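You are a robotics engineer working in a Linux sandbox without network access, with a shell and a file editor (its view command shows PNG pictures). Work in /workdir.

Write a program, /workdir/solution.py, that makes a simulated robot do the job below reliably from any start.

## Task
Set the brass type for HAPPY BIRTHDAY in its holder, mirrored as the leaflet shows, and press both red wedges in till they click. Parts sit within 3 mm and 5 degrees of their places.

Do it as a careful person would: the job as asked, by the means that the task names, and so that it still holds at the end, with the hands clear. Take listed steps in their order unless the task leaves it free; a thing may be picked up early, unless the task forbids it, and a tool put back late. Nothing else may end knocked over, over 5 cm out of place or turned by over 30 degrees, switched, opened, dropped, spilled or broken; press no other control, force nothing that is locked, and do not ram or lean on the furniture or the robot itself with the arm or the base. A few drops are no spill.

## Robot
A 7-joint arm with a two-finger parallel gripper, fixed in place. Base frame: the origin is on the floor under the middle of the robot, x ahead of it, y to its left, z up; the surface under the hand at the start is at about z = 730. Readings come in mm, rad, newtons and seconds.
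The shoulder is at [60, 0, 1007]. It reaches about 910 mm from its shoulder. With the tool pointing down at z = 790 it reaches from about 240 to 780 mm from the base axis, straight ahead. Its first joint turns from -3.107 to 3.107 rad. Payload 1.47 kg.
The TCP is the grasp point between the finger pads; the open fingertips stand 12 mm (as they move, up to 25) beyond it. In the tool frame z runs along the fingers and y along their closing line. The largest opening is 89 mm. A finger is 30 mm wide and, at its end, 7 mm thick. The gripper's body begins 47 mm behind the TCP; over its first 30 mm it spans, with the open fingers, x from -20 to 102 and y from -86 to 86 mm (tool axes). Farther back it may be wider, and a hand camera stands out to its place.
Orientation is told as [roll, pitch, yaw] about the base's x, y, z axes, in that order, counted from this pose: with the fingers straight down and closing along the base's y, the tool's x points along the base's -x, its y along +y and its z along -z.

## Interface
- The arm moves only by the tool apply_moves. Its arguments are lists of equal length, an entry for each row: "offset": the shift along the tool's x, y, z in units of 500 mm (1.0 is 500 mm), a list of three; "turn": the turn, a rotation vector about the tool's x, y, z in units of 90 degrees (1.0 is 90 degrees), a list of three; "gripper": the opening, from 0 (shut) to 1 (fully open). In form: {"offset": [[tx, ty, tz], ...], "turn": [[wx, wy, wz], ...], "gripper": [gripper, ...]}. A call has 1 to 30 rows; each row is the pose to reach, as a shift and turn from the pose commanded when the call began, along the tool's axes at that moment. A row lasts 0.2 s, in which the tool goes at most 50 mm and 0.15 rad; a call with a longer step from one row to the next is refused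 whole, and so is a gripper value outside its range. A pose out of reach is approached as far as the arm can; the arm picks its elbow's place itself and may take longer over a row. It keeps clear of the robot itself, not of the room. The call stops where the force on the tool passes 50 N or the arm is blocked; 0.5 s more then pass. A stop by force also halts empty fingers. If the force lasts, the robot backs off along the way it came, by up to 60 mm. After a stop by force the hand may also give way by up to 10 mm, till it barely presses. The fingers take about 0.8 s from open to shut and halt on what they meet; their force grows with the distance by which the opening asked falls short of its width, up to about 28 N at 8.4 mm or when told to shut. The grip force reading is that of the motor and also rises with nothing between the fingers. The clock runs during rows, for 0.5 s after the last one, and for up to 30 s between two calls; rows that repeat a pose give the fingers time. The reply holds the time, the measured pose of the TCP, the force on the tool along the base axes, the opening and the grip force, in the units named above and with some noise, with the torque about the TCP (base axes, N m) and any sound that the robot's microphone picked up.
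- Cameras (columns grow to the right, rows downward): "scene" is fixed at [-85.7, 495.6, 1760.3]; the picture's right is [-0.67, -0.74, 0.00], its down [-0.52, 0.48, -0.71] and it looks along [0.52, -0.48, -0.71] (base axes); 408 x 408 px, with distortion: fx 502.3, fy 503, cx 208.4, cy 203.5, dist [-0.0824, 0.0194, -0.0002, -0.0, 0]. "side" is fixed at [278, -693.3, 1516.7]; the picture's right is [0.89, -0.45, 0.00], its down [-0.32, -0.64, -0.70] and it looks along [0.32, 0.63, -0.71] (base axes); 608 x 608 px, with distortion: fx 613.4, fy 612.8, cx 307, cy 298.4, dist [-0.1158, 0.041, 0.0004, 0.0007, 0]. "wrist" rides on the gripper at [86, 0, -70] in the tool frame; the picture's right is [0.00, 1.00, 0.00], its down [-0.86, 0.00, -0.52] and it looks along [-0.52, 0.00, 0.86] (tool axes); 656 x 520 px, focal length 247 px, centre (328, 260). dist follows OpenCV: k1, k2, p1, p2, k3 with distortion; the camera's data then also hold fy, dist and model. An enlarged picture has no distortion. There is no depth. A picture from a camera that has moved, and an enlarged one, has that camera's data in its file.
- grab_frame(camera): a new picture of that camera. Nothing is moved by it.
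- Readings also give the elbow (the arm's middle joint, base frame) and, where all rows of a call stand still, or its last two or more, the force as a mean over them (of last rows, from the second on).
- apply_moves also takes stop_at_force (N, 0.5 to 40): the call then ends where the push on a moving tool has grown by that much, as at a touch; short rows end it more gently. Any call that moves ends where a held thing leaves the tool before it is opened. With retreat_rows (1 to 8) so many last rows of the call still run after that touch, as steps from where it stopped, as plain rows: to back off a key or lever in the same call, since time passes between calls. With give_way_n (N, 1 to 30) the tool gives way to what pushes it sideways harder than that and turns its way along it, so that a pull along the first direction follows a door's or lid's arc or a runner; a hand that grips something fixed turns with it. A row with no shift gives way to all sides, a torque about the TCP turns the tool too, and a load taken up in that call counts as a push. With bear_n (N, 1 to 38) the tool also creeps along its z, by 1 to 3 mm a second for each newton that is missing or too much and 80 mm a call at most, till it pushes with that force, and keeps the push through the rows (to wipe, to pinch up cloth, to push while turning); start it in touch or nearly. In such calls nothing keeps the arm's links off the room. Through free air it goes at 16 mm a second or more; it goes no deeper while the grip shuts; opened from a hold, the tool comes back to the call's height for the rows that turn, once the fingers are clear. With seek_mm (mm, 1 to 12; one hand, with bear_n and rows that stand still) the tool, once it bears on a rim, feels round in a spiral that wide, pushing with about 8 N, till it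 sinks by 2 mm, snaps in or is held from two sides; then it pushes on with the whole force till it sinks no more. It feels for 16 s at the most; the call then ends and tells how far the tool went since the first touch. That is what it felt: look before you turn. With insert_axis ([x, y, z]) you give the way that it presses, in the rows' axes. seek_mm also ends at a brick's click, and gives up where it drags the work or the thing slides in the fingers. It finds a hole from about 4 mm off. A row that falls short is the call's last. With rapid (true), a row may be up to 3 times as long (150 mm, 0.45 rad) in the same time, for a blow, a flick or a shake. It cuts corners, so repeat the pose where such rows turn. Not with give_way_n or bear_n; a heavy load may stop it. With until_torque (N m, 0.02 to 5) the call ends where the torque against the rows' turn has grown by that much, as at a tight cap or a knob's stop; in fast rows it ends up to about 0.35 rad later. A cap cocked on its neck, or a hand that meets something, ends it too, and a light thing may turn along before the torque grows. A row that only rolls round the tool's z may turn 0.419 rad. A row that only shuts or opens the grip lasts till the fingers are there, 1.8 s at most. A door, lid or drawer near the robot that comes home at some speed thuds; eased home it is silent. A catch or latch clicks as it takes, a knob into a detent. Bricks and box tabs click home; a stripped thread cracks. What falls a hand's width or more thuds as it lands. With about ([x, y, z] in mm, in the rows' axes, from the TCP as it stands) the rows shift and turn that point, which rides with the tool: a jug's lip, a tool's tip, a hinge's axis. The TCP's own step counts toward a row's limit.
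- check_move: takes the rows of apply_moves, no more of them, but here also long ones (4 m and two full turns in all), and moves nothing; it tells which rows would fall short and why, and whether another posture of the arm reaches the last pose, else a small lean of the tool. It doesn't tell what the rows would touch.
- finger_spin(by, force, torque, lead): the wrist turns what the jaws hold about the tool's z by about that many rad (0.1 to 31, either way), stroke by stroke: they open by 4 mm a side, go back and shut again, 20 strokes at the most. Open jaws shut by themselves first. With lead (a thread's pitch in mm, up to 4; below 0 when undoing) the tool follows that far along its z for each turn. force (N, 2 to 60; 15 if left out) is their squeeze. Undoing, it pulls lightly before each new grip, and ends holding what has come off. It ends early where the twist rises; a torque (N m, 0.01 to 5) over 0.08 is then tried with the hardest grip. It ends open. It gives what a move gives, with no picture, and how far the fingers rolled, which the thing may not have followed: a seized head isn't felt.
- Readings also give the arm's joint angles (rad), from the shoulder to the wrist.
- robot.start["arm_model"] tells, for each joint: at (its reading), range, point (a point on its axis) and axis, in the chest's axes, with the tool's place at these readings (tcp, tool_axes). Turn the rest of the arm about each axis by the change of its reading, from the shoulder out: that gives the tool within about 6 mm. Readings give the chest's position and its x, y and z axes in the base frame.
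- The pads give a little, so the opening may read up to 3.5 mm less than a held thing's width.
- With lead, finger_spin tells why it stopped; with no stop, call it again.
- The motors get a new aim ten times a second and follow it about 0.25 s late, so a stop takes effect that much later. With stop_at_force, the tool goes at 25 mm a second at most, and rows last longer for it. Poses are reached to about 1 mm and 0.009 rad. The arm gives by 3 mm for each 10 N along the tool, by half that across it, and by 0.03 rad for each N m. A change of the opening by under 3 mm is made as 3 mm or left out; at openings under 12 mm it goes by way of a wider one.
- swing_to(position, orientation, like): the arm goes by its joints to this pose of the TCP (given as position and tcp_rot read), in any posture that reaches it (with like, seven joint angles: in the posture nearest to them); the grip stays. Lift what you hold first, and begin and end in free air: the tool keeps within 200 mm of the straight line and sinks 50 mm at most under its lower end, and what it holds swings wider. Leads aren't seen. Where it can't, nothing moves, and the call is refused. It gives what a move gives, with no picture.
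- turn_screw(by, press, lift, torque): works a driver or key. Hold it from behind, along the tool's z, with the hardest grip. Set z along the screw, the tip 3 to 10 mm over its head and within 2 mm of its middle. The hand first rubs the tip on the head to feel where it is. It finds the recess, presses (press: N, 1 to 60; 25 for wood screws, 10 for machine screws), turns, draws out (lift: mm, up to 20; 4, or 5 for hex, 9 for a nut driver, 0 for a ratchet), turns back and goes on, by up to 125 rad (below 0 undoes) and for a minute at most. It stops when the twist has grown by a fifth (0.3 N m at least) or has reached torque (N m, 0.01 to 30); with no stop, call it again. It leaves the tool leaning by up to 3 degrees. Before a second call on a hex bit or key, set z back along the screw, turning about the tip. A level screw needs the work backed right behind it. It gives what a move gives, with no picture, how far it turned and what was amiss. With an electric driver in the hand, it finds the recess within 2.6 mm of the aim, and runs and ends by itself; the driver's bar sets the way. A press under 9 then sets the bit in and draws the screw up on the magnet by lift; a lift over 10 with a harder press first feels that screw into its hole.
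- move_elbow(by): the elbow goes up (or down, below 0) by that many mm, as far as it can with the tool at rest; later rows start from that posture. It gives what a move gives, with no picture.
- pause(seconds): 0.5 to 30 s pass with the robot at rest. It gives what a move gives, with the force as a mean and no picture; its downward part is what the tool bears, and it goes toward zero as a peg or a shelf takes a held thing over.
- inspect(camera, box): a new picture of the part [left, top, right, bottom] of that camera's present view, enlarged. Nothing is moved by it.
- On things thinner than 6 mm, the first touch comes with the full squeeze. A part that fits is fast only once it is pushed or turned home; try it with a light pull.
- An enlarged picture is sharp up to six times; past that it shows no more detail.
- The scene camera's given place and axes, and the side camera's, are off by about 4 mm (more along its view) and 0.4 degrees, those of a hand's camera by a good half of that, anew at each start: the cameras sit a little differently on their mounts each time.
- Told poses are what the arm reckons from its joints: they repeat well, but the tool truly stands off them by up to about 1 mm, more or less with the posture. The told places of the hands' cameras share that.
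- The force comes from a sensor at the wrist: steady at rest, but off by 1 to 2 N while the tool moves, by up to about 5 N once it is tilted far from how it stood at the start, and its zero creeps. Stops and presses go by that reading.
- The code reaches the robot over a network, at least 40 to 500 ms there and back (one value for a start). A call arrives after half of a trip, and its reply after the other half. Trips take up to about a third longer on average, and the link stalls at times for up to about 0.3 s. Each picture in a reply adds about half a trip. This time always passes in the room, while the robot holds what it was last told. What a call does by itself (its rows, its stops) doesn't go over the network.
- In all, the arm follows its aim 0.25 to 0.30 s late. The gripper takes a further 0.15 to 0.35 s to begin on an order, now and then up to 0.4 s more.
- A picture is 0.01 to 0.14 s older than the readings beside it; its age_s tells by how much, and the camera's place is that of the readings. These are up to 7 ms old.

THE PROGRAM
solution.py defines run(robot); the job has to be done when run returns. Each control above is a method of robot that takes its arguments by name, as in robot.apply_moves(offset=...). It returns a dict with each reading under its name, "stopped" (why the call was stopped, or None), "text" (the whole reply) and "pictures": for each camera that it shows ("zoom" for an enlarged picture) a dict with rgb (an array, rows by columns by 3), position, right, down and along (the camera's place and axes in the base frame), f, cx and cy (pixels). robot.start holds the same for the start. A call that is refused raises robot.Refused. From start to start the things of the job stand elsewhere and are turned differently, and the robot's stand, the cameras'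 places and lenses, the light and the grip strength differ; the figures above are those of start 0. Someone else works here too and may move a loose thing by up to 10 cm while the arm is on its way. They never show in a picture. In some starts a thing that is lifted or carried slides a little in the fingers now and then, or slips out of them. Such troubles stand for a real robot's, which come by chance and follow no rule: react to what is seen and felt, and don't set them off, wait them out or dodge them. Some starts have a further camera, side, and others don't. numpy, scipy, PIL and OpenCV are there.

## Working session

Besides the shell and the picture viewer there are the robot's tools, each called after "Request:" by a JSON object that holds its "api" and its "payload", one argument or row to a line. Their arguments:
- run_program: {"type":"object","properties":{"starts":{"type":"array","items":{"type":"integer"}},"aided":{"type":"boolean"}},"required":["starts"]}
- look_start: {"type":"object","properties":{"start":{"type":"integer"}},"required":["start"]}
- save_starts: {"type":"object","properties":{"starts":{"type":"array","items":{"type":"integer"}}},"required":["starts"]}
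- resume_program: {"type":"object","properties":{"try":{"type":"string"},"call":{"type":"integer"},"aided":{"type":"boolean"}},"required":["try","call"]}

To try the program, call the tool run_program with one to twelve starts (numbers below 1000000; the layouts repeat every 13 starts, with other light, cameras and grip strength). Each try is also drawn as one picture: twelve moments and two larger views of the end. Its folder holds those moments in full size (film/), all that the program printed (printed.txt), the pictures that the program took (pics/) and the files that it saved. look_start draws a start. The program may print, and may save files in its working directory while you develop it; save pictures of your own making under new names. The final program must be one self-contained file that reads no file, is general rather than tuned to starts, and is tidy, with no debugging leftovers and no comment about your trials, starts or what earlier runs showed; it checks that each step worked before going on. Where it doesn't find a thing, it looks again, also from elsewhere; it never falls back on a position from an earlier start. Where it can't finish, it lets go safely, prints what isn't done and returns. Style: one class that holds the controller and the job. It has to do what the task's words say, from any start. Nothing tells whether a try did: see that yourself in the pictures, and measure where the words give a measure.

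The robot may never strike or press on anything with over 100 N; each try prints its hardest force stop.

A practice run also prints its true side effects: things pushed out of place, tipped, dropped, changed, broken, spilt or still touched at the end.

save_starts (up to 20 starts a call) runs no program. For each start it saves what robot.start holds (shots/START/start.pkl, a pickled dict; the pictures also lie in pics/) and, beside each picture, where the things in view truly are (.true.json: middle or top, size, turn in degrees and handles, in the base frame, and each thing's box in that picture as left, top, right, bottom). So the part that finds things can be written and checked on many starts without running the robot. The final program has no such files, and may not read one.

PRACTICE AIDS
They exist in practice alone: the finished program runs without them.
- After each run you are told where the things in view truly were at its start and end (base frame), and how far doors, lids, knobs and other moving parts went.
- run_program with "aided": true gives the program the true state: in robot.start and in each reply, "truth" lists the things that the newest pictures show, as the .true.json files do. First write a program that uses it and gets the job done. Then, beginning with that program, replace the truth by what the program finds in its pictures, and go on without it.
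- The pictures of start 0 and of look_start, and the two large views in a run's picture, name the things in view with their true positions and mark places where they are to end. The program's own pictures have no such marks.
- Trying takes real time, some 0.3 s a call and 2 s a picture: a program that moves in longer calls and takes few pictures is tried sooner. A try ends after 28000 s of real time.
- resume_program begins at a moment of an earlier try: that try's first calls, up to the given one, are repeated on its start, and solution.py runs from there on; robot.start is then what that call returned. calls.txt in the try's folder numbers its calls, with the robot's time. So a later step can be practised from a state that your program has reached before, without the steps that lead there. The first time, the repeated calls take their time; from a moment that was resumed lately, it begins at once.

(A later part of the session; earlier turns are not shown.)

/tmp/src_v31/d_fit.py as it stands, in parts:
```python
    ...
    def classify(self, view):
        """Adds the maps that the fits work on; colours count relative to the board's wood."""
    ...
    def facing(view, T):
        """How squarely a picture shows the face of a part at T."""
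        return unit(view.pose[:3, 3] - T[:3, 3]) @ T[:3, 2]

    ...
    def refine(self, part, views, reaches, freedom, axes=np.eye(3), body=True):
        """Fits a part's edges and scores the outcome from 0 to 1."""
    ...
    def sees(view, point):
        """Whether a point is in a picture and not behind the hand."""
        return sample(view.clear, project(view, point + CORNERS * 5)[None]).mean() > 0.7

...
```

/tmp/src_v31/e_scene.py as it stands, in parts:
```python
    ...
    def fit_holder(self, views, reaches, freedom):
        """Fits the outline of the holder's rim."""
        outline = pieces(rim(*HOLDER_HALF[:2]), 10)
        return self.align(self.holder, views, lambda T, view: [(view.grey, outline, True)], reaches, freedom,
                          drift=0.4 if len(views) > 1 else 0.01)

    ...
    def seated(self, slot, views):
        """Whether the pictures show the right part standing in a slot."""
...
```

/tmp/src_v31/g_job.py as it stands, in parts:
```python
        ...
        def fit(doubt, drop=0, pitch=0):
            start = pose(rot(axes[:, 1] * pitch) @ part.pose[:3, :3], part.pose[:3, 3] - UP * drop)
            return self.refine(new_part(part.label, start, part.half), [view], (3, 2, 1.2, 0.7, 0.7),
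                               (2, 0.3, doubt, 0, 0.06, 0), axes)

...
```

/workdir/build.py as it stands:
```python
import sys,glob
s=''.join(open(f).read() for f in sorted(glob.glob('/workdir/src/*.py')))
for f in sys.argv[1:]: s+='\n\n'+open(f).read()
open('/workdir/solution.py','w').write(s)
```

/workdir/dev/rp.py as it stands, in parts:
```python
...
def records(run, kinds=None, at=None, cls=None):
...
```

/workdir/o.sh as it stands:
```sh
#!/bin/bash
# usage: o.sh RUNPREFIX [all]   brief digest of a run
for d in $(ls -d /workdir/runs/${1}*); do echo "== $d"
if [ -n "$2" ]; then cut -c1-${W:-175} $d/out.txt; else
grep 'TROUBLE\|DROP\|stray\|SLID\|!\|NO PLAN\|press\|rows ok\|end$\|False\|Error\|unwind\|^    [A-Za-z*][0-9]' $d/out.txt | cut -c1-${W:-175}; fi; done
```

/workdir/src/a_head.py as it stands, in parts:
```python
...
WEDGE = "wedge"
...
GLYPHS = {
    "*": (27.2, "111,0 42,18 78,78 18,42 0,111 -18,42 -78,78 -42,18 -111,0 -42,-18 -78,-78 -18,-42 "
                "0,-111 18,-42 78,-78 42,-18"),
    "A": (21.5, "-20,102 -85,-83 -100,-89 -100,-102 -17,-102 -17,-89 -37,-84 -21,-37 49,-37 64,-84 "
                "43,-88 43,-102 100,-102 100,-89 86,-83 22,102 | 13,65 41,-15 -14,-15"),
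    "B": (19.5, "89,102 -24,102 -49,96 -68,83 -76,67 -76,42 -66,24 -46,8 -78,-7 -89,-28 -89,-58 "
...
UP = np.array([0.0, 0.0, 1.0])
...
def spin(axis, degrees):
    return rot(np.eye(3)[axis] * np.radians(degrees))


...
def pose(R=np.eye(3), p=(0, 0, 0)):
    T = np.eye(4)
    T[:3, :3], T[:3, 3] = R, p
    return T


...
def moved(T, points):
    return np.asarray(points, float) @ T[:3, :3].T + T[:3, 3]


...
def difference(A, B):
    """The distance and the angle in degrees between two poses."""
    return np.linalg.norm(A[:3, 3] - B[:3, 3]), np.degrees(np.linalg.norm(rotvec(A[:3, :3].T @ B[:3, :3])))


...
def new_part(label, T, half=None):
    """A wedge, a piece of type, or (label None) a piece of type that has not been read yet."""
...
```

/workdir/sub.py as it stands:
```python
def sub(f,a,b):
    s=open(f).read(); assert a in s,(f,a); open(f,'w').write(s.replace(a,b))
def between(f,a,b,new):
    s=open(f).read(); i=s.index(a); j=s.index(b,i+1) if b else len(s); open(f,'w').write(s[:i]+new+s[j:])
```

```bash
cd /workdir && ls runs/031_start1302 && W=190 ./o.sh 031 | grep -v '^    [A-Za-z*][0-9]\|unwind\|snap\|press True\|rows ok' | head -90
```

```text
bench.pkl
calls.txt
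film
film.png
moves.txt
out.txt
pics
printed.txt
rec.pkl
sheet0.jpg
sheet1.jpg
sheet2.jpg
solution.py
states.pkl
== /workdir/runs/031_start1300
   ! 52 stopped in row 22: the held thing left the tool; the command {} [0.2 0.  0.3]
[52 66s] TROUBLE RuntimeError('the arm stopped on its way (stopped in row 22: the held thing left the tool; the commanded pose is now the ['put', 'travel', 'move']
   ! 239 stopped in row 13: the held thing left the tool; the command {} [0.2 1.2 0.9]
[239 390s] TROUBLE RuntimeError('the arm stopped on its way (stopped in row 13: the held thing left the tool; the commanded pose is now the ['put', 'travel', 'move']
[318 497s] TROUBLE RuntimeError('the fingers did not get hold of a part as planned') ['pick']
   ! 363 stopped in row 8: the held thing left the tool; the commande {} [0.  1.1 0.6]
[363 550s] TROUBLE RuntimeError('the arm stopped on its way (stopped in row 8: the held thing left the tool; the commanded pose is now the  ['put', 'travel', 'move']
[443 658s]   hold SLID [0.98 0.02 0.95] -0.0 q0.87 L0.75 w25.2
[443 658s]   hold SLID [ 0.05 -0.01  2.09] 0.9 q0.94 L0.80 w25.2
[570 896s]   hold SLID [1.05 0.03 1.03] 0.3 q0.68 L0.00 w25.2
[570 896s]   hold SLID [1.05 0.03 1.04] 0.3 q0.68 L0.00 w25.2
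[619 988s] end
== /workdir/runs/031_start1301
[89 104s]   hold SLID [ 1.11 -0.15  0.87] -3.3 q0.72 L0.68 w25.3
[89 104s]   hold SLID [-0.75  0.02  3.9 ] -1.9 q0.93 L0.80 w25.3
   ! 155 stopped in row 4: the held thing left the tool; the commande {} [ 0.1 -0.7 -0.3]
[155 218s] TROUBLE RuntimeError('the arm stopped on its way (stopped in row 4: the held thing left the tool; the commanded pose is now the  ['put', 'travel', 'move']
   ! 251 stopped in row 6: the held thing left the tool; the commande {} [-0.2 -0.4 -0.4]
[251 345s] TROUBLE RuntimeError('the arm stopped on its way (stopped in row 6: the held thing left the tool; the commanded pose is now the  ['put', 'travel', 'move']
[447 641s]   hold SLID [-0.07  0.02 -0.07] 4.2 q0.68 L0.00 w25.3
[447 641s]   hold SLID [ 0.54  0.04 -0.75] 5.1 q0.74 L0.00 w25.3
[509 743s] end
== /workdir/runs/031_start1302
[62 63s] TROUBLE RuntimeError('the fingers did not get hold of a part as planned') ['pick']
[163 199s]   hold SLID [ 0.7  -0.15  0.56] -3.4 q0.75 L0.64 w25.2
[163 199s]   hold SLID [-1.14  0.03  3.43] -1.8 q0.94 L0.73 w25.2
[206 280s]   hold SLID [0.3  0.18 0.27] -5.6 q0.73 L0.00 w25.2
[206 280s]   hold SLID [-0.1   0.14  0.91] -4.8 q0.73 L0.00 w25.2
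[329 502s]   seated I False [ 0.08 -0.14 -0.72] [ 0.05 -0.9   0.12] q0.89 L0.75
[329 502s] TROUBLE RuntimeError('the part does not stand in its slot') ['put']
[577 892s] end
== /workdir/runs/031_start1309
   ! 92 stopped in row 5: the held thing left the tool; the commande {} [0.1 0.2 0.5]
[92 122s] TROUBLE RuntimeError('the arm stopped on its way (stopped in row 5: the held thing left the tool; the commanded pose is now the  ['put', 'travel', 'move']
[403 646s] end
== /workdir/runs/031_start1310
   ! 254 stopped in row 6: the held thing left the tool; the commande {} [ 0.  -0.5  0.3]
[254 428s] TROUBLE RuntimeError('the arm stopped on its way (stopped in row 6: the held thing left the tool; the commanded pose is now the  ['put', 'travel', 'move']
   ! 426 stopped in row 4: the held thing left the tool; the commande {} [ 0.2 -0.4  0.3]
[426 715s] TROUBLE RuntimeError('the arm stopped on its way (stopped in row 4: the held thing left the tool; the commanded pose is now the  ['pick', 'move']
[505 841s]   hold SLID [-0.64  0.02 -0.59] -3.6 q0.74 L0.91 w25.2
[505 841s]   hold SLID [-1.32  0.02  0.39] -3.3 q0.94 L0.92 w25.2
[612 1032s] end
== /workdir/runs/031_start1311
[62 61s] TROUBLE RuntimeError('a part is not where it was') ['pick', 'relocate', 'relocate']
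[369 528s]   hold SLID [-0.09 -0.   -0.08] 0.1 q0.26 L0.00 w20.8
[369 528s]   hold SLID [-2.13 -0.02  2.94] 1.2 q0.78 L0.00 w20.8
[552 812s] end
== /workdir/runs/031_start1312
[122 221s] TROUBLE RuntimeError('a part is not where it was') ['look_round', 'look_round']
[299 599s]   hold SLID [-0.25 -0.   -0.26] 0.2 q0.46 L0.00 w25.2
[299 599s]   hold SLID [-2.64  0.01  2.48] 0.9 q0.91 L0.00 w25.2
[567 1191s] end
```

```bash
cd /workdir && W=220 ./o.sh 031_start1302 1 | awk '/^\[(5[0-9]|6[0-9]|8[0-9]|9[0-9]|10[0-9]) /||/^\[3(1[5-9]|2[0-9]|[3-7][0-9]) /||/^    /' | head -50; echo; W=220 ./o.sh 031_start1300 1 | awk '/^\[3(0[5-9]|1[0-9]|[2-6][0-9]) /' | head -30; echo;  W=220 ./o.sh 031_start1312 1 | awk '/^\[1([0-9][0-9]) /||/^    /' | head -30
```

```text
[55 38s] survey 19 holder [634.51 144.58 757.62] -1.5715 board [669.72 144.09 735.12] leaf (array([831.34, 115.01, 730.61]), array([ 0.44, -0.  ,  0.9 ])) 51s .................
    w0.70 w0.64 N0.60 N0.71 H0.84 *0.85 A0.93 I0.85 K0.92 Y0.82 H0.91 *0.86 T0.90 B0.94 R0.83 E0.95 P0.93 Y0.85 D0.89
[55 38s] plan * [ 558.5 -154.9  749.9] up[0. 0. 1.] q0.86 L0.99 -> SLOT merit 145 w25/33 tilt 0/0 tw 1.4/1.7 g[-0.1  0.  29.6] 1.0s
[57 54s]   hover d [-0.52 -0.71 -0.1 ] 0.2deg q0.99 L0.98
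[59 58s]   feel [ 0.   -0.07  0.34] F [0.3 0.4 0.2]
[62 63s] TROUBLE RuntimeError('the fingers did not get hold of a part as planned') ['pick']
[62 63s]   unwind [-0.55  0.35  0.26  2.   -0.12  0.8   1.51]
    w0.69 w0.65 N0.62 N0.71 H0.82 *0.86 K0.90 A0.91 Y0.81 H0.90 T0.89 *0.88 B0.93 R0.80 I0.84 E0.95 P0.89 D0.89 Y0.89
[316 479s]   hover d [ 0.28  0.32 -0.21] 0.3deg q0.89 L0.83
[318 484s]   feel [ 0.11  0.15 -0.22] F [1.  0.2 0.2]
[322 493s]   hold  [-0.14 -0.01 -0.11] -0.9 q0.87 L0.57 w25.2
[323 493s]   holder [634.23 144.   757.4 ] [-0.26  0.03 -0.23] m0.95
[325 497s]   feel [ 0.52 -0.1   3.15] F [0.7 0.2 0.4]
[326 499s]   feel [-0.07  1.   -0.1 ] F [1.  2.5 0. ]
[329 502s]   seated I False [ 0.08 -0.14 -0.72] [ 0.05 -0.9   0.12] q0.89 L0.75
[329 502s] TROUBLE RuntimeError('the part does not stand in its slot') ['put']
[329 502s]   unwind [ 0.65  0.51 -0.55  1.82  0.33  0.9   1.52]
[374 532s] survey 10 holder [634.56 144.54 757.41] -1.572 board [669.78 144.02 734.91] leaf (array([831.34, 114.69, 730.41]), array([ 0.44, -0.  ,  0.9 ])) 32s #########........
    w0.72 w0.64 N0.71 H0.93 T0.87 K0.91 E0.94 Y0.92 R0.80 D0.88
[374 532s] plan R [549.  286.6 749.7] up[-0.  0.  1.] q0.80 L0.98 -> SLOT merit 143 w25/33 tilt 0/0 tw -0.4/-1.4 g[-7.   0.  26.6] 0.3s
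[376 542s]   hover d [-0.34  0.35 -0.27] 0.2deg q0.94 L0.93
[378 546s]   feel [-0.05 -0.25 -0.48] F [1.2 0.1 0.1]

[305 474s]   holder [ 585.31 -105.53  757.98] [0.06 0.13 0.04] m0.95
[307 478s]   feel [ 0.32 -0.01  2.4 ] F [-1.7  2.   4.7]
[308 480s]   feel [-0.19  1.49 -0.2 ] F [ 0.8  3.9 -0.7]
[311 483s]   seated B True [ 0.01 -0.4  -0.68] [-0.07 -0.66 -0.12] q0.94 L0.90
[311 483s] plan I [ 733.2 -320.9  749.8] up[-0.  0.  1.] q0.93 L0.97 -> SLOT merit 130 w25/33 tilt 10/10 tw 0.3/-1.9 g[-8.3  0.  28.2] 0.4s
[313 487s]   hover d [ 0.04 -0.21 -0.16] 0.2deg q0.93 L0.89
[315 492s]   feel [ 0.43 -0.19 -0.03] F [0.2 1.3 0.4]
[318 497s] TROUBLE RuntimeError('the fingers did not get hold of a part as planned') ['pick']
[318 497s]   unwind [-0.43  1.05 -0.    0.86 -0.05  1.06  0.32]
[356 529s] survey 11 holder [ 585.19 -105.13  757.19] -1.5703 board [ 620.13 -105.14  734.69] leaf (array([785.32, -99.76, 730.19]), array([0.44, 0.  , 0.9 ])) 30s ########.........
[356 529s] plan I [ 686.9 -346.5  749.5] up[ 0. -0.  1.] q0.88 L0.94 -> SLOT merit 132 w25/33 tilt 5/5 tw 0.3/-1.9 g[-9.6  0.  27.9] 0.3s
[358 540s]   hover d [-0.26 -0.15 -0.23] 0.2deg q0.95 L0.90
[360 544s]   feel [ 0.11 -0.12 -0.27] F [0.  1.2 0.6]
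[363 550s] TROUBLE RuntimeError('the arm stopped on its way (stopped in row 8: the held thing left the tool; the commanded pose is now the  ['put', 'travel', 'move']
[363 550s]   unwind [-0.39  0.73 -0.08  1.43  0.07  0.95 -0.57]

    w0.61 w0.43 N0.74 N0.79 N0.32 P0.82 D0.93 T0.88 K0.91 A0.90 H0.87 H0.90 P0.88 *0.80 A0.89 Y0.92 Y0.86 E0.95 B0.94
[100 169s]   hover d [-0.51 -0.6  -0.01] 0.1deg q0.95 L0.96
[102 175s]   feel [-0.15 -0.35 -0.05] F [-0.5  0.1  0.1]
[106 185s]   hold  [ 0.02 -0.01  0.02] -0.8 q0.90 L0.81 w25.2
[107 185s]   holder [585.22  45.4  756.9 ] [ 0.23 -0.01  0.08] m0.90
[109 191s]   feel [ 0.23 -0.17  3.6 ] F [-0.9  0.1  0.6]
[110 194s]   feel [ 0.13  1.33 -0.2 ] F [-1.   3.4 -0.4]
[113 197s]   seated P True [ 0.21 -0.08 -0.64] [0.11 1.3  0.1 ] q0.95 L0.96
[122 221s] round P [584.4 386.1 745.6] up[-0.14 -0.46  0.88] q0.82 L0.93 -> P [584.8 385.9 745.4] up[-0.21 -0.37  0.91] q0.40 L0.92
[122 221s] TROUBLE RuntimeError('a part is not where it was') ['look_round', 'look_round']
[122 221s]   unwind [ 0.78  0.77 -0.36  1.35  0.57  1.12  1.32]
[170 284s] survey 15 holder [585.44  45.79 757.57] -1.5699 board [620.76  45.29 735.07] leaf (array([775.62,  46.17, 730.57]), array([0.43, 0.  , 0.9 ])) 40s ####.............
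    w0.47 w0.62 N0.68 N0.78 N0.79 D0.90 T0.87 K0.92 H0.92 P0.90 B0.94 Y0.93 Y0.85 E0.95 A0.91
[170 284s] plan P [604.3 484.8 740.9] up[0. 0. 1.] q0.90 L0.96 -> SLOT merit 142 w25/33 tilt 0/0 tw 0.1/1.7 g[-8.1  0.  26.6] 0.3s
[172 301s]   hover d [-0.81 -0.24 -0.21] 0.3deg q0.89 L0.92
[174 306s]   feel [ 0.23 -0.07 -0.51] F [-0.4 -0.1 -0.1]
[178 316s]   hold  [-0.06  0.01 -0.05] -0.6 q0.91 L0.86 w25.2
[179 316s]   holder [584.96  44.98 757.44] [ 0.16 -0.03  0.95] m0.89
[181 322s]   feel [ 0.33 -0.01  2.92] F [-1.8 -0.4  3.2]
[182 324s]   feel [-0.13  1.09 -0.3 ] F [-0.1  2.4  0. ]
[185 328s]   seated P True [ 0.42 -0.33 -0.89] [-0.11 -1.05 -0.05] q0.92 L0.87
[185 328s] plan Y [ 620.9 -174.5  749.9] up[0. 0. 1.] q0.93 L0.96 -> SLOT merit 143 w25/33 tilt 0/0 tw -0.4/1.7 g[-7.2  0.  26.6] 0.3s
[187 333s]   hover d [-0.02  0.01 -0.11] 0.2deg q0.91 L0.82
[189 339s]   feel [ 0.03  0.1  -0.21] F [-0.7 -0.1 -0.2]
[193 347s]   hold  [-0.39 -0.02 -0.32] -1.0 q0.86 L0.70 w25.2
[194 347s]   holder [585.13  45.92 756.28] [-0.07 -0.02  0.  ] m0.95
[196 353s]   feel [-0.08 -0.08  4.21] F [-1.   0.   0.5]
[197 355s]   feel [ 0.42 -0.28 -0.4 ] F [-0.7  0.1  0. ]
```

```bash
cd /workdir && cat dev/rp.py && grep -h "seated" runs/02[6-9]*/out.txt runs/03*/out.txt | awk '{l=$4; q=$(NF-1); L=$NF; sub("q","",q); sub("L","",L); if($5=="True"|| q>0.7) print l,q,L}' | python -c "
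import sys,collections,numpy as np
d=collections.defaultdict(list)
for l in sys.stdin:
    a,q,L=l.split(); d[a].append((float(q),float(L)))
for a,v in d.items():
    v=np.array(v); print(a,len(v),'q',np.sort(v[:,0])[:4],'L',np.sort(v[:,1])[:6],np.median(v[:,1]))
"
```

```text
"""Offline replay of recorded perception calls with the current src code."""
import pickle, zlib, glob, sys, time
exec(''.join(open(f).read() for f in sorted(glob.glob('/workdir/src/*.py'))))
np.set_printoptions(precision=2, suppress=True, linewidth=200)
_l = open('/workdir/dev/log.py').read(); exec(_l[_l.index('def overlay'):_l.index('class Dev')])
class Off(Typesetter):
    def __init__(s): s.stencils = {l: s.stencil(l) for l in GLYPHS}
    def travel(s, *a): pass
    def close_up(s, p): return s.queue.pop(0)
    def mosaic(s): return s.classify(s.queue.pop(0))
def view(d): return Record(rgb=cv2.imdecode(d['jpg'], 1), clear=cv2.imdecode(d['clear'], 0).astype(np.float32) / 255, pose=d['pose'], f=d['f'], centre=d['centre'])
def rundir(run): return sorted(glob.glob(f'/workdir/runs/{run}*'))[-1]
def records(run, kinds=None, at=None, cls=None):
    with open(rundir(run) + '/rec.pkl', 'rb') as f:
        while True:
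            try: n, kind, blob, seen = pickle.load(f)
            except EOFError: return
            if kinds and kind not in kinds or at is not None and n not in at: continue
            d, args = pickle.loads(zlib.decompress(blob)); s = (cls or Off)(); s.__dict__.update(d)
            s.views = [view(v) for v in seen]; s.queue = list(s.views)
            yield n, kind, s, args
def sheet(ims, f='/tmp/a.jpg', cols=7):
    ims = list(ims) + [np.zeros_like(ims[0])] * (-len(ims) % cols)
    cv2.imwrite(f, np.vstack([np.hstack(ims[i:i + cols]) for i in range(0, len(ims), cols)])[..., ::-1])
def states(run):
    out = {}
    with open(rundir(run) + '/states.pkl', 'rb') as f:
        while True:
            try: n, d = pickle.load(f)
            except EOFError: return out
            s = Off(); s.__dict__.update(d); s.__dict__.update(pickle.load(open(rundir(run) + '/bench.pkl', 'rb'))); s.reading = dict(width=89.); out[n] = s
def reround(s, part):
    """look_round without moving"""
    views = [s.classify(v) for v in s.views]; return s.study(part, views), views
* 47 q [0.81 0.88 0.88 0.89] L [0.9  0.94 0.94 0.94 0.95 0.95] 0.97
H 47 q [0.91 0.91 0.93 0.93] L [0.86 0.89 0.89 0.89 0.89 0.9 ] 0.96
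A 46 q [0.93 0.93 0.93 0.93] L [0.83 0.83 0.84 0.84 0.84 0.84] 0.88
P 47 q [0.91 0.91 0.92 0.92] L [0.84 0.86 0.87 0.87 0.87 0.87] 0.96
Y 43 q [0.88 0.9  0.91 0.92] L [0.83 0.85 0.85 0.85 0.86 0.87] 0.95
B 22 q [0.91 0.91 0.91 0.91] L [0.83 0.85 0.85 0.86 0.86 0.87] 0.885
I 22 q [0.84 0.85 0.86 0.87] L [0.75 0.78 0.78 0.79 0.81 0.81] 0.96
R 22 q [0.92 0.92 0.93 0.93] L [0.85 0.85 0.87 0.87 0.87 0.87] 0.905
T 23 q [0.9  0.9  0.9  0.91] L [0.84 0.85 0.86 0.86 0.86 0.87] 0.88
D 21 q [0.89 0.91 0.91 0.92] L [0.87 0.88 0.89 0.9  0.9  0.91] 0.96
```

```bash
cd /workdir && cat > /tmp/t.py <<'E'
exec(open('dev/rp.py').read())
import collections, os
pos=collections.defaultdict(list); neg=collections.defaultdict(list)
def meas(s,label,goal,views):
    views=[v for v in views if s.sees(v,moved(goal,UP*12))]
    if not views: return None
    views=sorted(views,key=lambda v:-s.facing(v,goal))[:3]
    p=s.refine(new_part(label,goal),views,(2.5,1.5,1,.7),(2,2,1,.03,.03,.03),body=False)
    return (p.score,p.likeness or 0,*difference(goal,p.pose))
runs=[os.path.basename(d) for d in sorted(glob.glob('runs/027*')+glob.glob('runs/031*'))]
for k,run in enumerate(runs):
    for n,kind,s,args in records(run,('check_rows','survey')):
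        sl=[x for x in s.slots if x.filled and x.part.label!=WEDGE]
        if not sl: continue
        views=[s.classify(v) for v in s.views]
        s.holder=s.fit_holder(views,(4,2,1,.7),(2,2,1,0,0,.02)).pose
        for x in sl:
            g=s.holder@x.place
            m=meas(s,x.part.label,g,views)
            if m: pos[kind,x.part.label].append(m)
            if k%3==0 and (kind=='survey' or n%2):
              for l in GLYPHS:
                for turn in (0,180):
                    if l==x.part.label and (turn==0 or l in '*IH'): continue
                    m=meas(s,l,g@pose(spin(2,turn)),views)
                    if m and m[2]<3 and m[3]<5: neg[kind,l,x.part.label,turn].append(m)
for k,v in sorted(pos.items()):
    v=np.array(v); print(k,len(v),'q',np.sort(v[:,0])[:3],'L',np.sort(v[:,1])[:3],'d',v[:,2].max().round(1),v[:,3].max().round(1))
top=sorted(((max(m[1] for m in v),max(m[0] for m in v),max(m[0]+m[1] for m in v),k) for k,v in neg.items()),reverse=True)[:16]
for t in top: print(np.array(t[:3]),t[3])
E
time python /tmp/t.py
```

```text
('check_rows', '*') 54 q [0.86 0.87 0.87] L [0.99 0.99 0.99] d 1.2 1.7
('check_rows', 'A') 54 q [0.95 0.95 0.95] L [0.98 0.98 0.98] d 1.1 1.0
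('check_rows', 'B') 27 q [0.95 0.96 0.96] L [0.92 0.93 0.93] d 1.0 0.8
('check_rows', 'D') 27 q [0.94 0.95 0.95] L [0.99 0.99 0.99] d 1.1 0.8
('check_rows', 'H') 54 q [0.96 0.96 0.96] L [0.98 0.98 0.99] d 1.2 0.8
('check_rows', 'I') 27 q [0.92 0.93 0.94] L [0.97 0.97 0.97] d 0.9 1.4
('check_rows', 'P') 54 q [0.96 0.96 0.96] L [0.98 0.99 0.99] d 1.0 0.4
('check_rows', 'R') 27 q [0.96 0.96 0.97] L [0.98 0.98 0.98] d 1.0 0.9
('check_rows', 'T') 27 q [0.93 0.93 0.94] L [0.98 0.98 0.98] d 1.0 0.8
('check_rows', 'Y') 54 q [0.92 0.93 0.93] L [0.97 0.97 0.97] d 1.3 1.5
('survey', '*') 29 q [0.79 0.8  0.81] L [0.98 0.98 0.98] d 1.1 1.1
('survey', 'A') 18 q [0.95 0.95 0.95] L [0.98 0.98 0.98] d 1.1 0.6
('survey', 'B') 12 q [0.94 0.94 0.95] L [0.97 0.97 0.97] d 1.0 0.7
('survey', 'D') 3 q [0.95 0.96 0.97] L [0.99 0.99 0.99] d 0.8 0.4
('survey', 'H') 19 q [0.96 0.96 0.97] L [0.98 0.98 0.98] d 1.2 0.7
('survey', 'I') 7 q [0.92 0.93 0.93] L [0.98 0.98 0.98] d 1.1 0.7
('survey', 'P') 29 q [0.95 0.95 0.96] L [0.99 0.99 0.99] d 1.1 0.6
('survey', 'R') 6 q [0.96 0.96 0.97] L [0.98 0.98 0.98] d 1.0 0.6
('survey', 'T') 6 q [0.92 0.93 0.94] L [0.98 0.98 0.98] d 1.2 0.9
('survey', 'Y') 14 q [0.94 0.94 0.95] L [0.97 0.98 0.98] d 1.0 0.7
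[0.9  0.69 1.58] ('check_rows', 'I', 'T', 0)
[0.9  0.69 1.58] ('check_rows', 'I', 'T', 180)
[0.89 0.68 1.57] ('survey', 'I', 'T', 180)
[0.89 0.68 1.57] ('survey', 'I', 'T', 0)
[0.79 0.61 1.4 ] ('survey', 'R', 'P', 0)
[0.78 0.58 1.36] ('check_rows', 'R', 'P', 0)
[0.74 0.69 1.43] ('survey', 'P', 'R', 0)
[0.74 0.72 1.45] ('check_rows', 'P', 'R', 0)
[0.74 0.69 1.43] ('survey', 'B', 'D', 0)
[0.74 0.69 1.43] ('check_rows', 'B', 'D', 0)
[0.74 0.64 1.38] ('survey', 'B', 'P', 0)
[0.73 0.49 1.22] ('check_rows', 'H', 'D', 180)
[0.73 0.49 1.23] ('check_rows', 'H', 'D', 0)
[0.73 0.56 1.29] ('survey', 'H', 'B', 0)
[0.73 0.5  1.24] ('survey', 'H', 'D', 0)
[0.73 0.49 1.22] ('survey', 'H', 'D', 180)
real	0m46.125s
user	0m44.143s
sys	0m1.996s
```

```bash
cd /workdir && cat > /tmp/e.py <<'E'
from sub import sub, between
between('src/e_scene.py','''        freedom = (2, 2, 1, 0.03, 0.03, 0.03)
''',None,'''        freedom = (2, 2, 1, 0.03, 0.03, 0.03)
        fits = [self.refine(new_part(label, goal), views, (2.5, 1.5, 1, 0.7), freedom, body=False) for label in GLYPHS]
        best = max(fits, key=lambda fit: fit.score + (fit.likeness or 0))
        distance, angle = difference(goal, best.pose)
        plain = best.score > 0.3 and (best.likeness or 0) > 0.65 and best.score + best.likeness > 1.3
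        return best.label == slot.part.label and plain and distance < 3 and angle < 5

''')
E
PYTHONPATH=. python /tmp/e.py; tail -20 src/e_scene.py; cat > /tmp/t.py <<'E'
exec(open('dev/rp.py').read())
import collections, os
runs=[os.path.basename(d) for d in sorted(glob.glob('runs/030*')+glob.glob('runs/031*'))]
tot=collections.Counter()
for k,run in enumerate(runs):
    for n,kind,s,args in records(run,('check_rows','survey')):
        views=[s.classify(v) for v in s.views]
        s.holder=s.fit_holder(views,(4,2,1,.7),(2,2,1,0,0,.02)).pose
        t=time.time(); r=[s.seated(x,views) for x in s.slots[:15]]
        got=''.join('#' if a else '.' for a in r); exp=''.join('#' if x.filled else '.' for x in s.slots[:15])
        tot[got==exp]+=1
        if got!=exp: print(run,n,kind,exp,got,f'{time.time()-t:.1f}s')
print(tot)
E
time python /tmp/t.py
```

```text
        unknown = blank(np.maximum(view.brass, view.red) * self.on_bench(view), view, self.hulls(), 5)
        if (sample(unknown, project(view, grid)) > 0.8).sum() > 100 * 2 ** self.setbacks(place):
            raise RuntimeError("something lies where nothing was")

    def seated(self, slot, views):
        """Whether the pictures show the right part standing in a slot."""
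        goal = self.holder @ slot.place
        views = [view for view in views if self.sees(view, moved(goal, UP * 12))]
        if not views:
            return False
        views = sorted(views, key=lambda view: -self.facing(view, goal))[:3]
        if slot.part.label == WEDGE:
            return np.mean([self.face_picture(view, goal, slot.part.half[2] + 1, 3, view.red) for view in views]) > 0.6
        freedom = (2, 2, 1, 0.03, 0.03, 0.03)
        fits = [self.refine(new_part(label, goal), views, (2.5, 1.5, 1, 0.7), freedom, body=False) for label in GLYPHS]
        best = max(fits, key=lambda fit: fit.score + (fit.likeness or 0))
        distance, angle = difference(goal, best.pose)
        plain = best.score > 0.3 and (best.likeness or 0) > 0.65 and best.score + best.likeness > 1.3
        return best.label == slot.part.label and plain and distance < 3 and angle < 5

030_start8 144 survey #####.......... ####........... 1.1s
030_start9 107 survey ###............ #.#............ 1.3s
030_start9 168 survey ###............ #.............. 1.2s
030_start9 479 survey #########...... #######........ 1.3s
031_start1302 331 survey ########....... #########...... 1.2s
Counter({True: 62, False: 5})
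real	1m51.558s
user	1m47.531s
sys	0m3.566s
```

```bash
cd /workdir && cat > /tmp/e.py <<'E'
from sub import sub, between
sub('src/e_scene.py','''        plain = best.score > 0.3 and (best.likeness or 0) > 0.65 and best.score + best.likeness > 1.3
''','''        plain = best.score > 0.5 and (best.likeness or 0) > 0.65
''')
E
PYTHONPATH=. python /tmp/e.py; for d in runs/027* runs/031*; do echo -n "$(basename $d) "; awk '/^#   /{n++; if(n<=19 && ($2=="K"||$2=="E")) printf "%s ", $0} END{print ""}' $d/moves.txt | sed 's/#   //g' | cut -c1-170; done; for d in runs/027* runs/031*; do echo -n "$(basename $d) "; awk '/^#   /{n++; if(n<=19 && $2=="None") printf "%s ", $0} END{print ""}' $d/moves.txt | sed 's/#   //g; s/ L0.00//g; s/None//g' | cut -c1-220; done
```

```text
027_start3 K [ 699.9 -150.2  749.9] up[-0.  0.  1.] q0.93 L0.95 
027_start4 K [ 700.1 -299.   749.8] up[ 0. -0.  1.] q0.90 L0.94 E [619.6 215.3 749.8] up[-0. -0.  1.] q0.94 L0.98 
027_start5 K [ 700.2 -199.7  749.5] up[0. 0. 1.] q0.91 L0.94 
027_start6 K [ 699.8 -201.3  749.5] up[-0.  0.  1.] q0.90 L0.95 
027_start7 K [ 699.3 -249.   748.8] up[0. 0. 1.] q0.90 L0.94 E [619.  265.2 748.8] up[ 0. -0.  1.] q0.95 L0.98 
027_start8 K [ 749.9 -150.6  750. ] up[-0. -0.  1.] q0.89 L0.95 
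031_start1300 K [ 700.4 -399.6  750.4] up[-0. -0.  1.] q0.90 L0.95 E [619.9 115.3 750.4] up[0. 0. 1.] q0.94 L0.98 
031_start1301 K [ 699.5 -149.6  749.6] up[0. 0. 1.] q0.93 L0.96 
031_start1302 K [ 749.2 -150.   749.9] up[-0. -0.  1.] q0.92 L0.96 E [670.1 364.3 749.9] up[0. 0. 1.] q0.95 L0.98 
031_start1309 K [ 699.2 -249.6  749.5] up[0. 0. 1.] q0.90 L0.95 
031_start1310 K [ 699.7 -199.3  749.7] up[0. 0. 1.] q0.92 L0.95 E [619.7 315.4 749.7] up[ 0. -0.  1.] q0.94 L0.98 
031_start1311 K [ 699.7 -299.7  749.3] up[-0. -0.  1.] q0.91 L0.96 E [619.8 214.8 749.3] up[0. 0. 1.] q0.95 L0.98 
031_start1312 K [ 700.6 -249.3  749.9] up[-0. -0.  1.] q0.91 L0.95 
027_start3  [ 604.4 -213.8  741.3] up[-1.  0.  0.] q0.71  [471.6 -44.9 743.1] up[-0.  1. -0.] q0.71  [467.9  76.2 743. ] up[-0.  1.  0.] q0.83 
027_start4  [ 473.7 -241.7  740.3] up[ 1.  0. -0.] q0.74  [ 678.1 -221.   749.5] up[ 0. -0.  1.] q0.97 
027_start5  [645.6 446.2 740.6] up[ 1. -0. -0.] q0.78  [ 766.2 -176.7  744.5] up[-0.05 -1.    0.04] q0.79  [470.5 405.  742.7] up[ 0. -1. -0.] q0.87 
027_start6  [763.4 242.7 743. ] up[ 0.  0. -1.] q0.48  [766.5 -72.7 742.1] up[-0.  0. -1.] q0.39  [465.2 101.5 740.3] up[-1.  0. -0.] q0.83 
027_start7  [ 507.1 -314.3  741.4] up[0. 1. 0.] q0.71  [474.4  96.3 739.7] up[ 1. -0. -0.] q0.81 
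027_start8 
031_start1300  [ 762.8 -278.4  739.9] up[ 1.  0. -0.] q0.70 
031_start1301  [ 636.8 -203.1  741.3] up[1. 0. 0.] q0.71  [474.2 378.9 743.1] up[ 0.  1. -0.] q0.69 
031_start1302  [744.9 494.1 739.9] up[ 0. -0. -1.] q0.60  [521.4  39.7 740.9] up[ 1.  0. -0.] q0.71 
031_start1309 
031_start1310  [638.3 453.8 740.9] up[-1.  0.  0.] q0.75  [670.1 452.  740.7] up[-0. -0. -1.] q0.58  [731.6 448.3 743. ] up[0. 1. 0.] q0.79 
031_start1311  [ 474.1 -196.6  740.5] up[ 1. -0. -0.] q0.84  [757.  108.  739.6] up[-0.  1.  0.] q0.53  [769.6 287.8 742. ] up[-0. -1.  0.] q0.70 
031_start1312  [ 765.8 -255.3  743.2] up[-0.  1.  0.] q0.74  [ 478.5 -227.1  740.2] up[-1. -0.  0.] q0.79  [ 758.8 -130.6  739.1] up[ 0.  0. -1.] q0.32 
```

```bash
cd /workdir && python build.py dev/log.py && python -c "import solution" && cp -r src /tmp/src_v32; python -c "print([(n,n%13) for n in (260003,390004,520005,650006,780007,910008,130010,130012,260011,390000,520002,650001)])"
```

```text
[(260003, 3), (390004, 4), (520005, 5), (650006, 6), (780007, 7), (910008, 8), (130010, 10), (130012, 12), (260011, 11), (390000, 0), (520002, 2), (650001, 1)]
```

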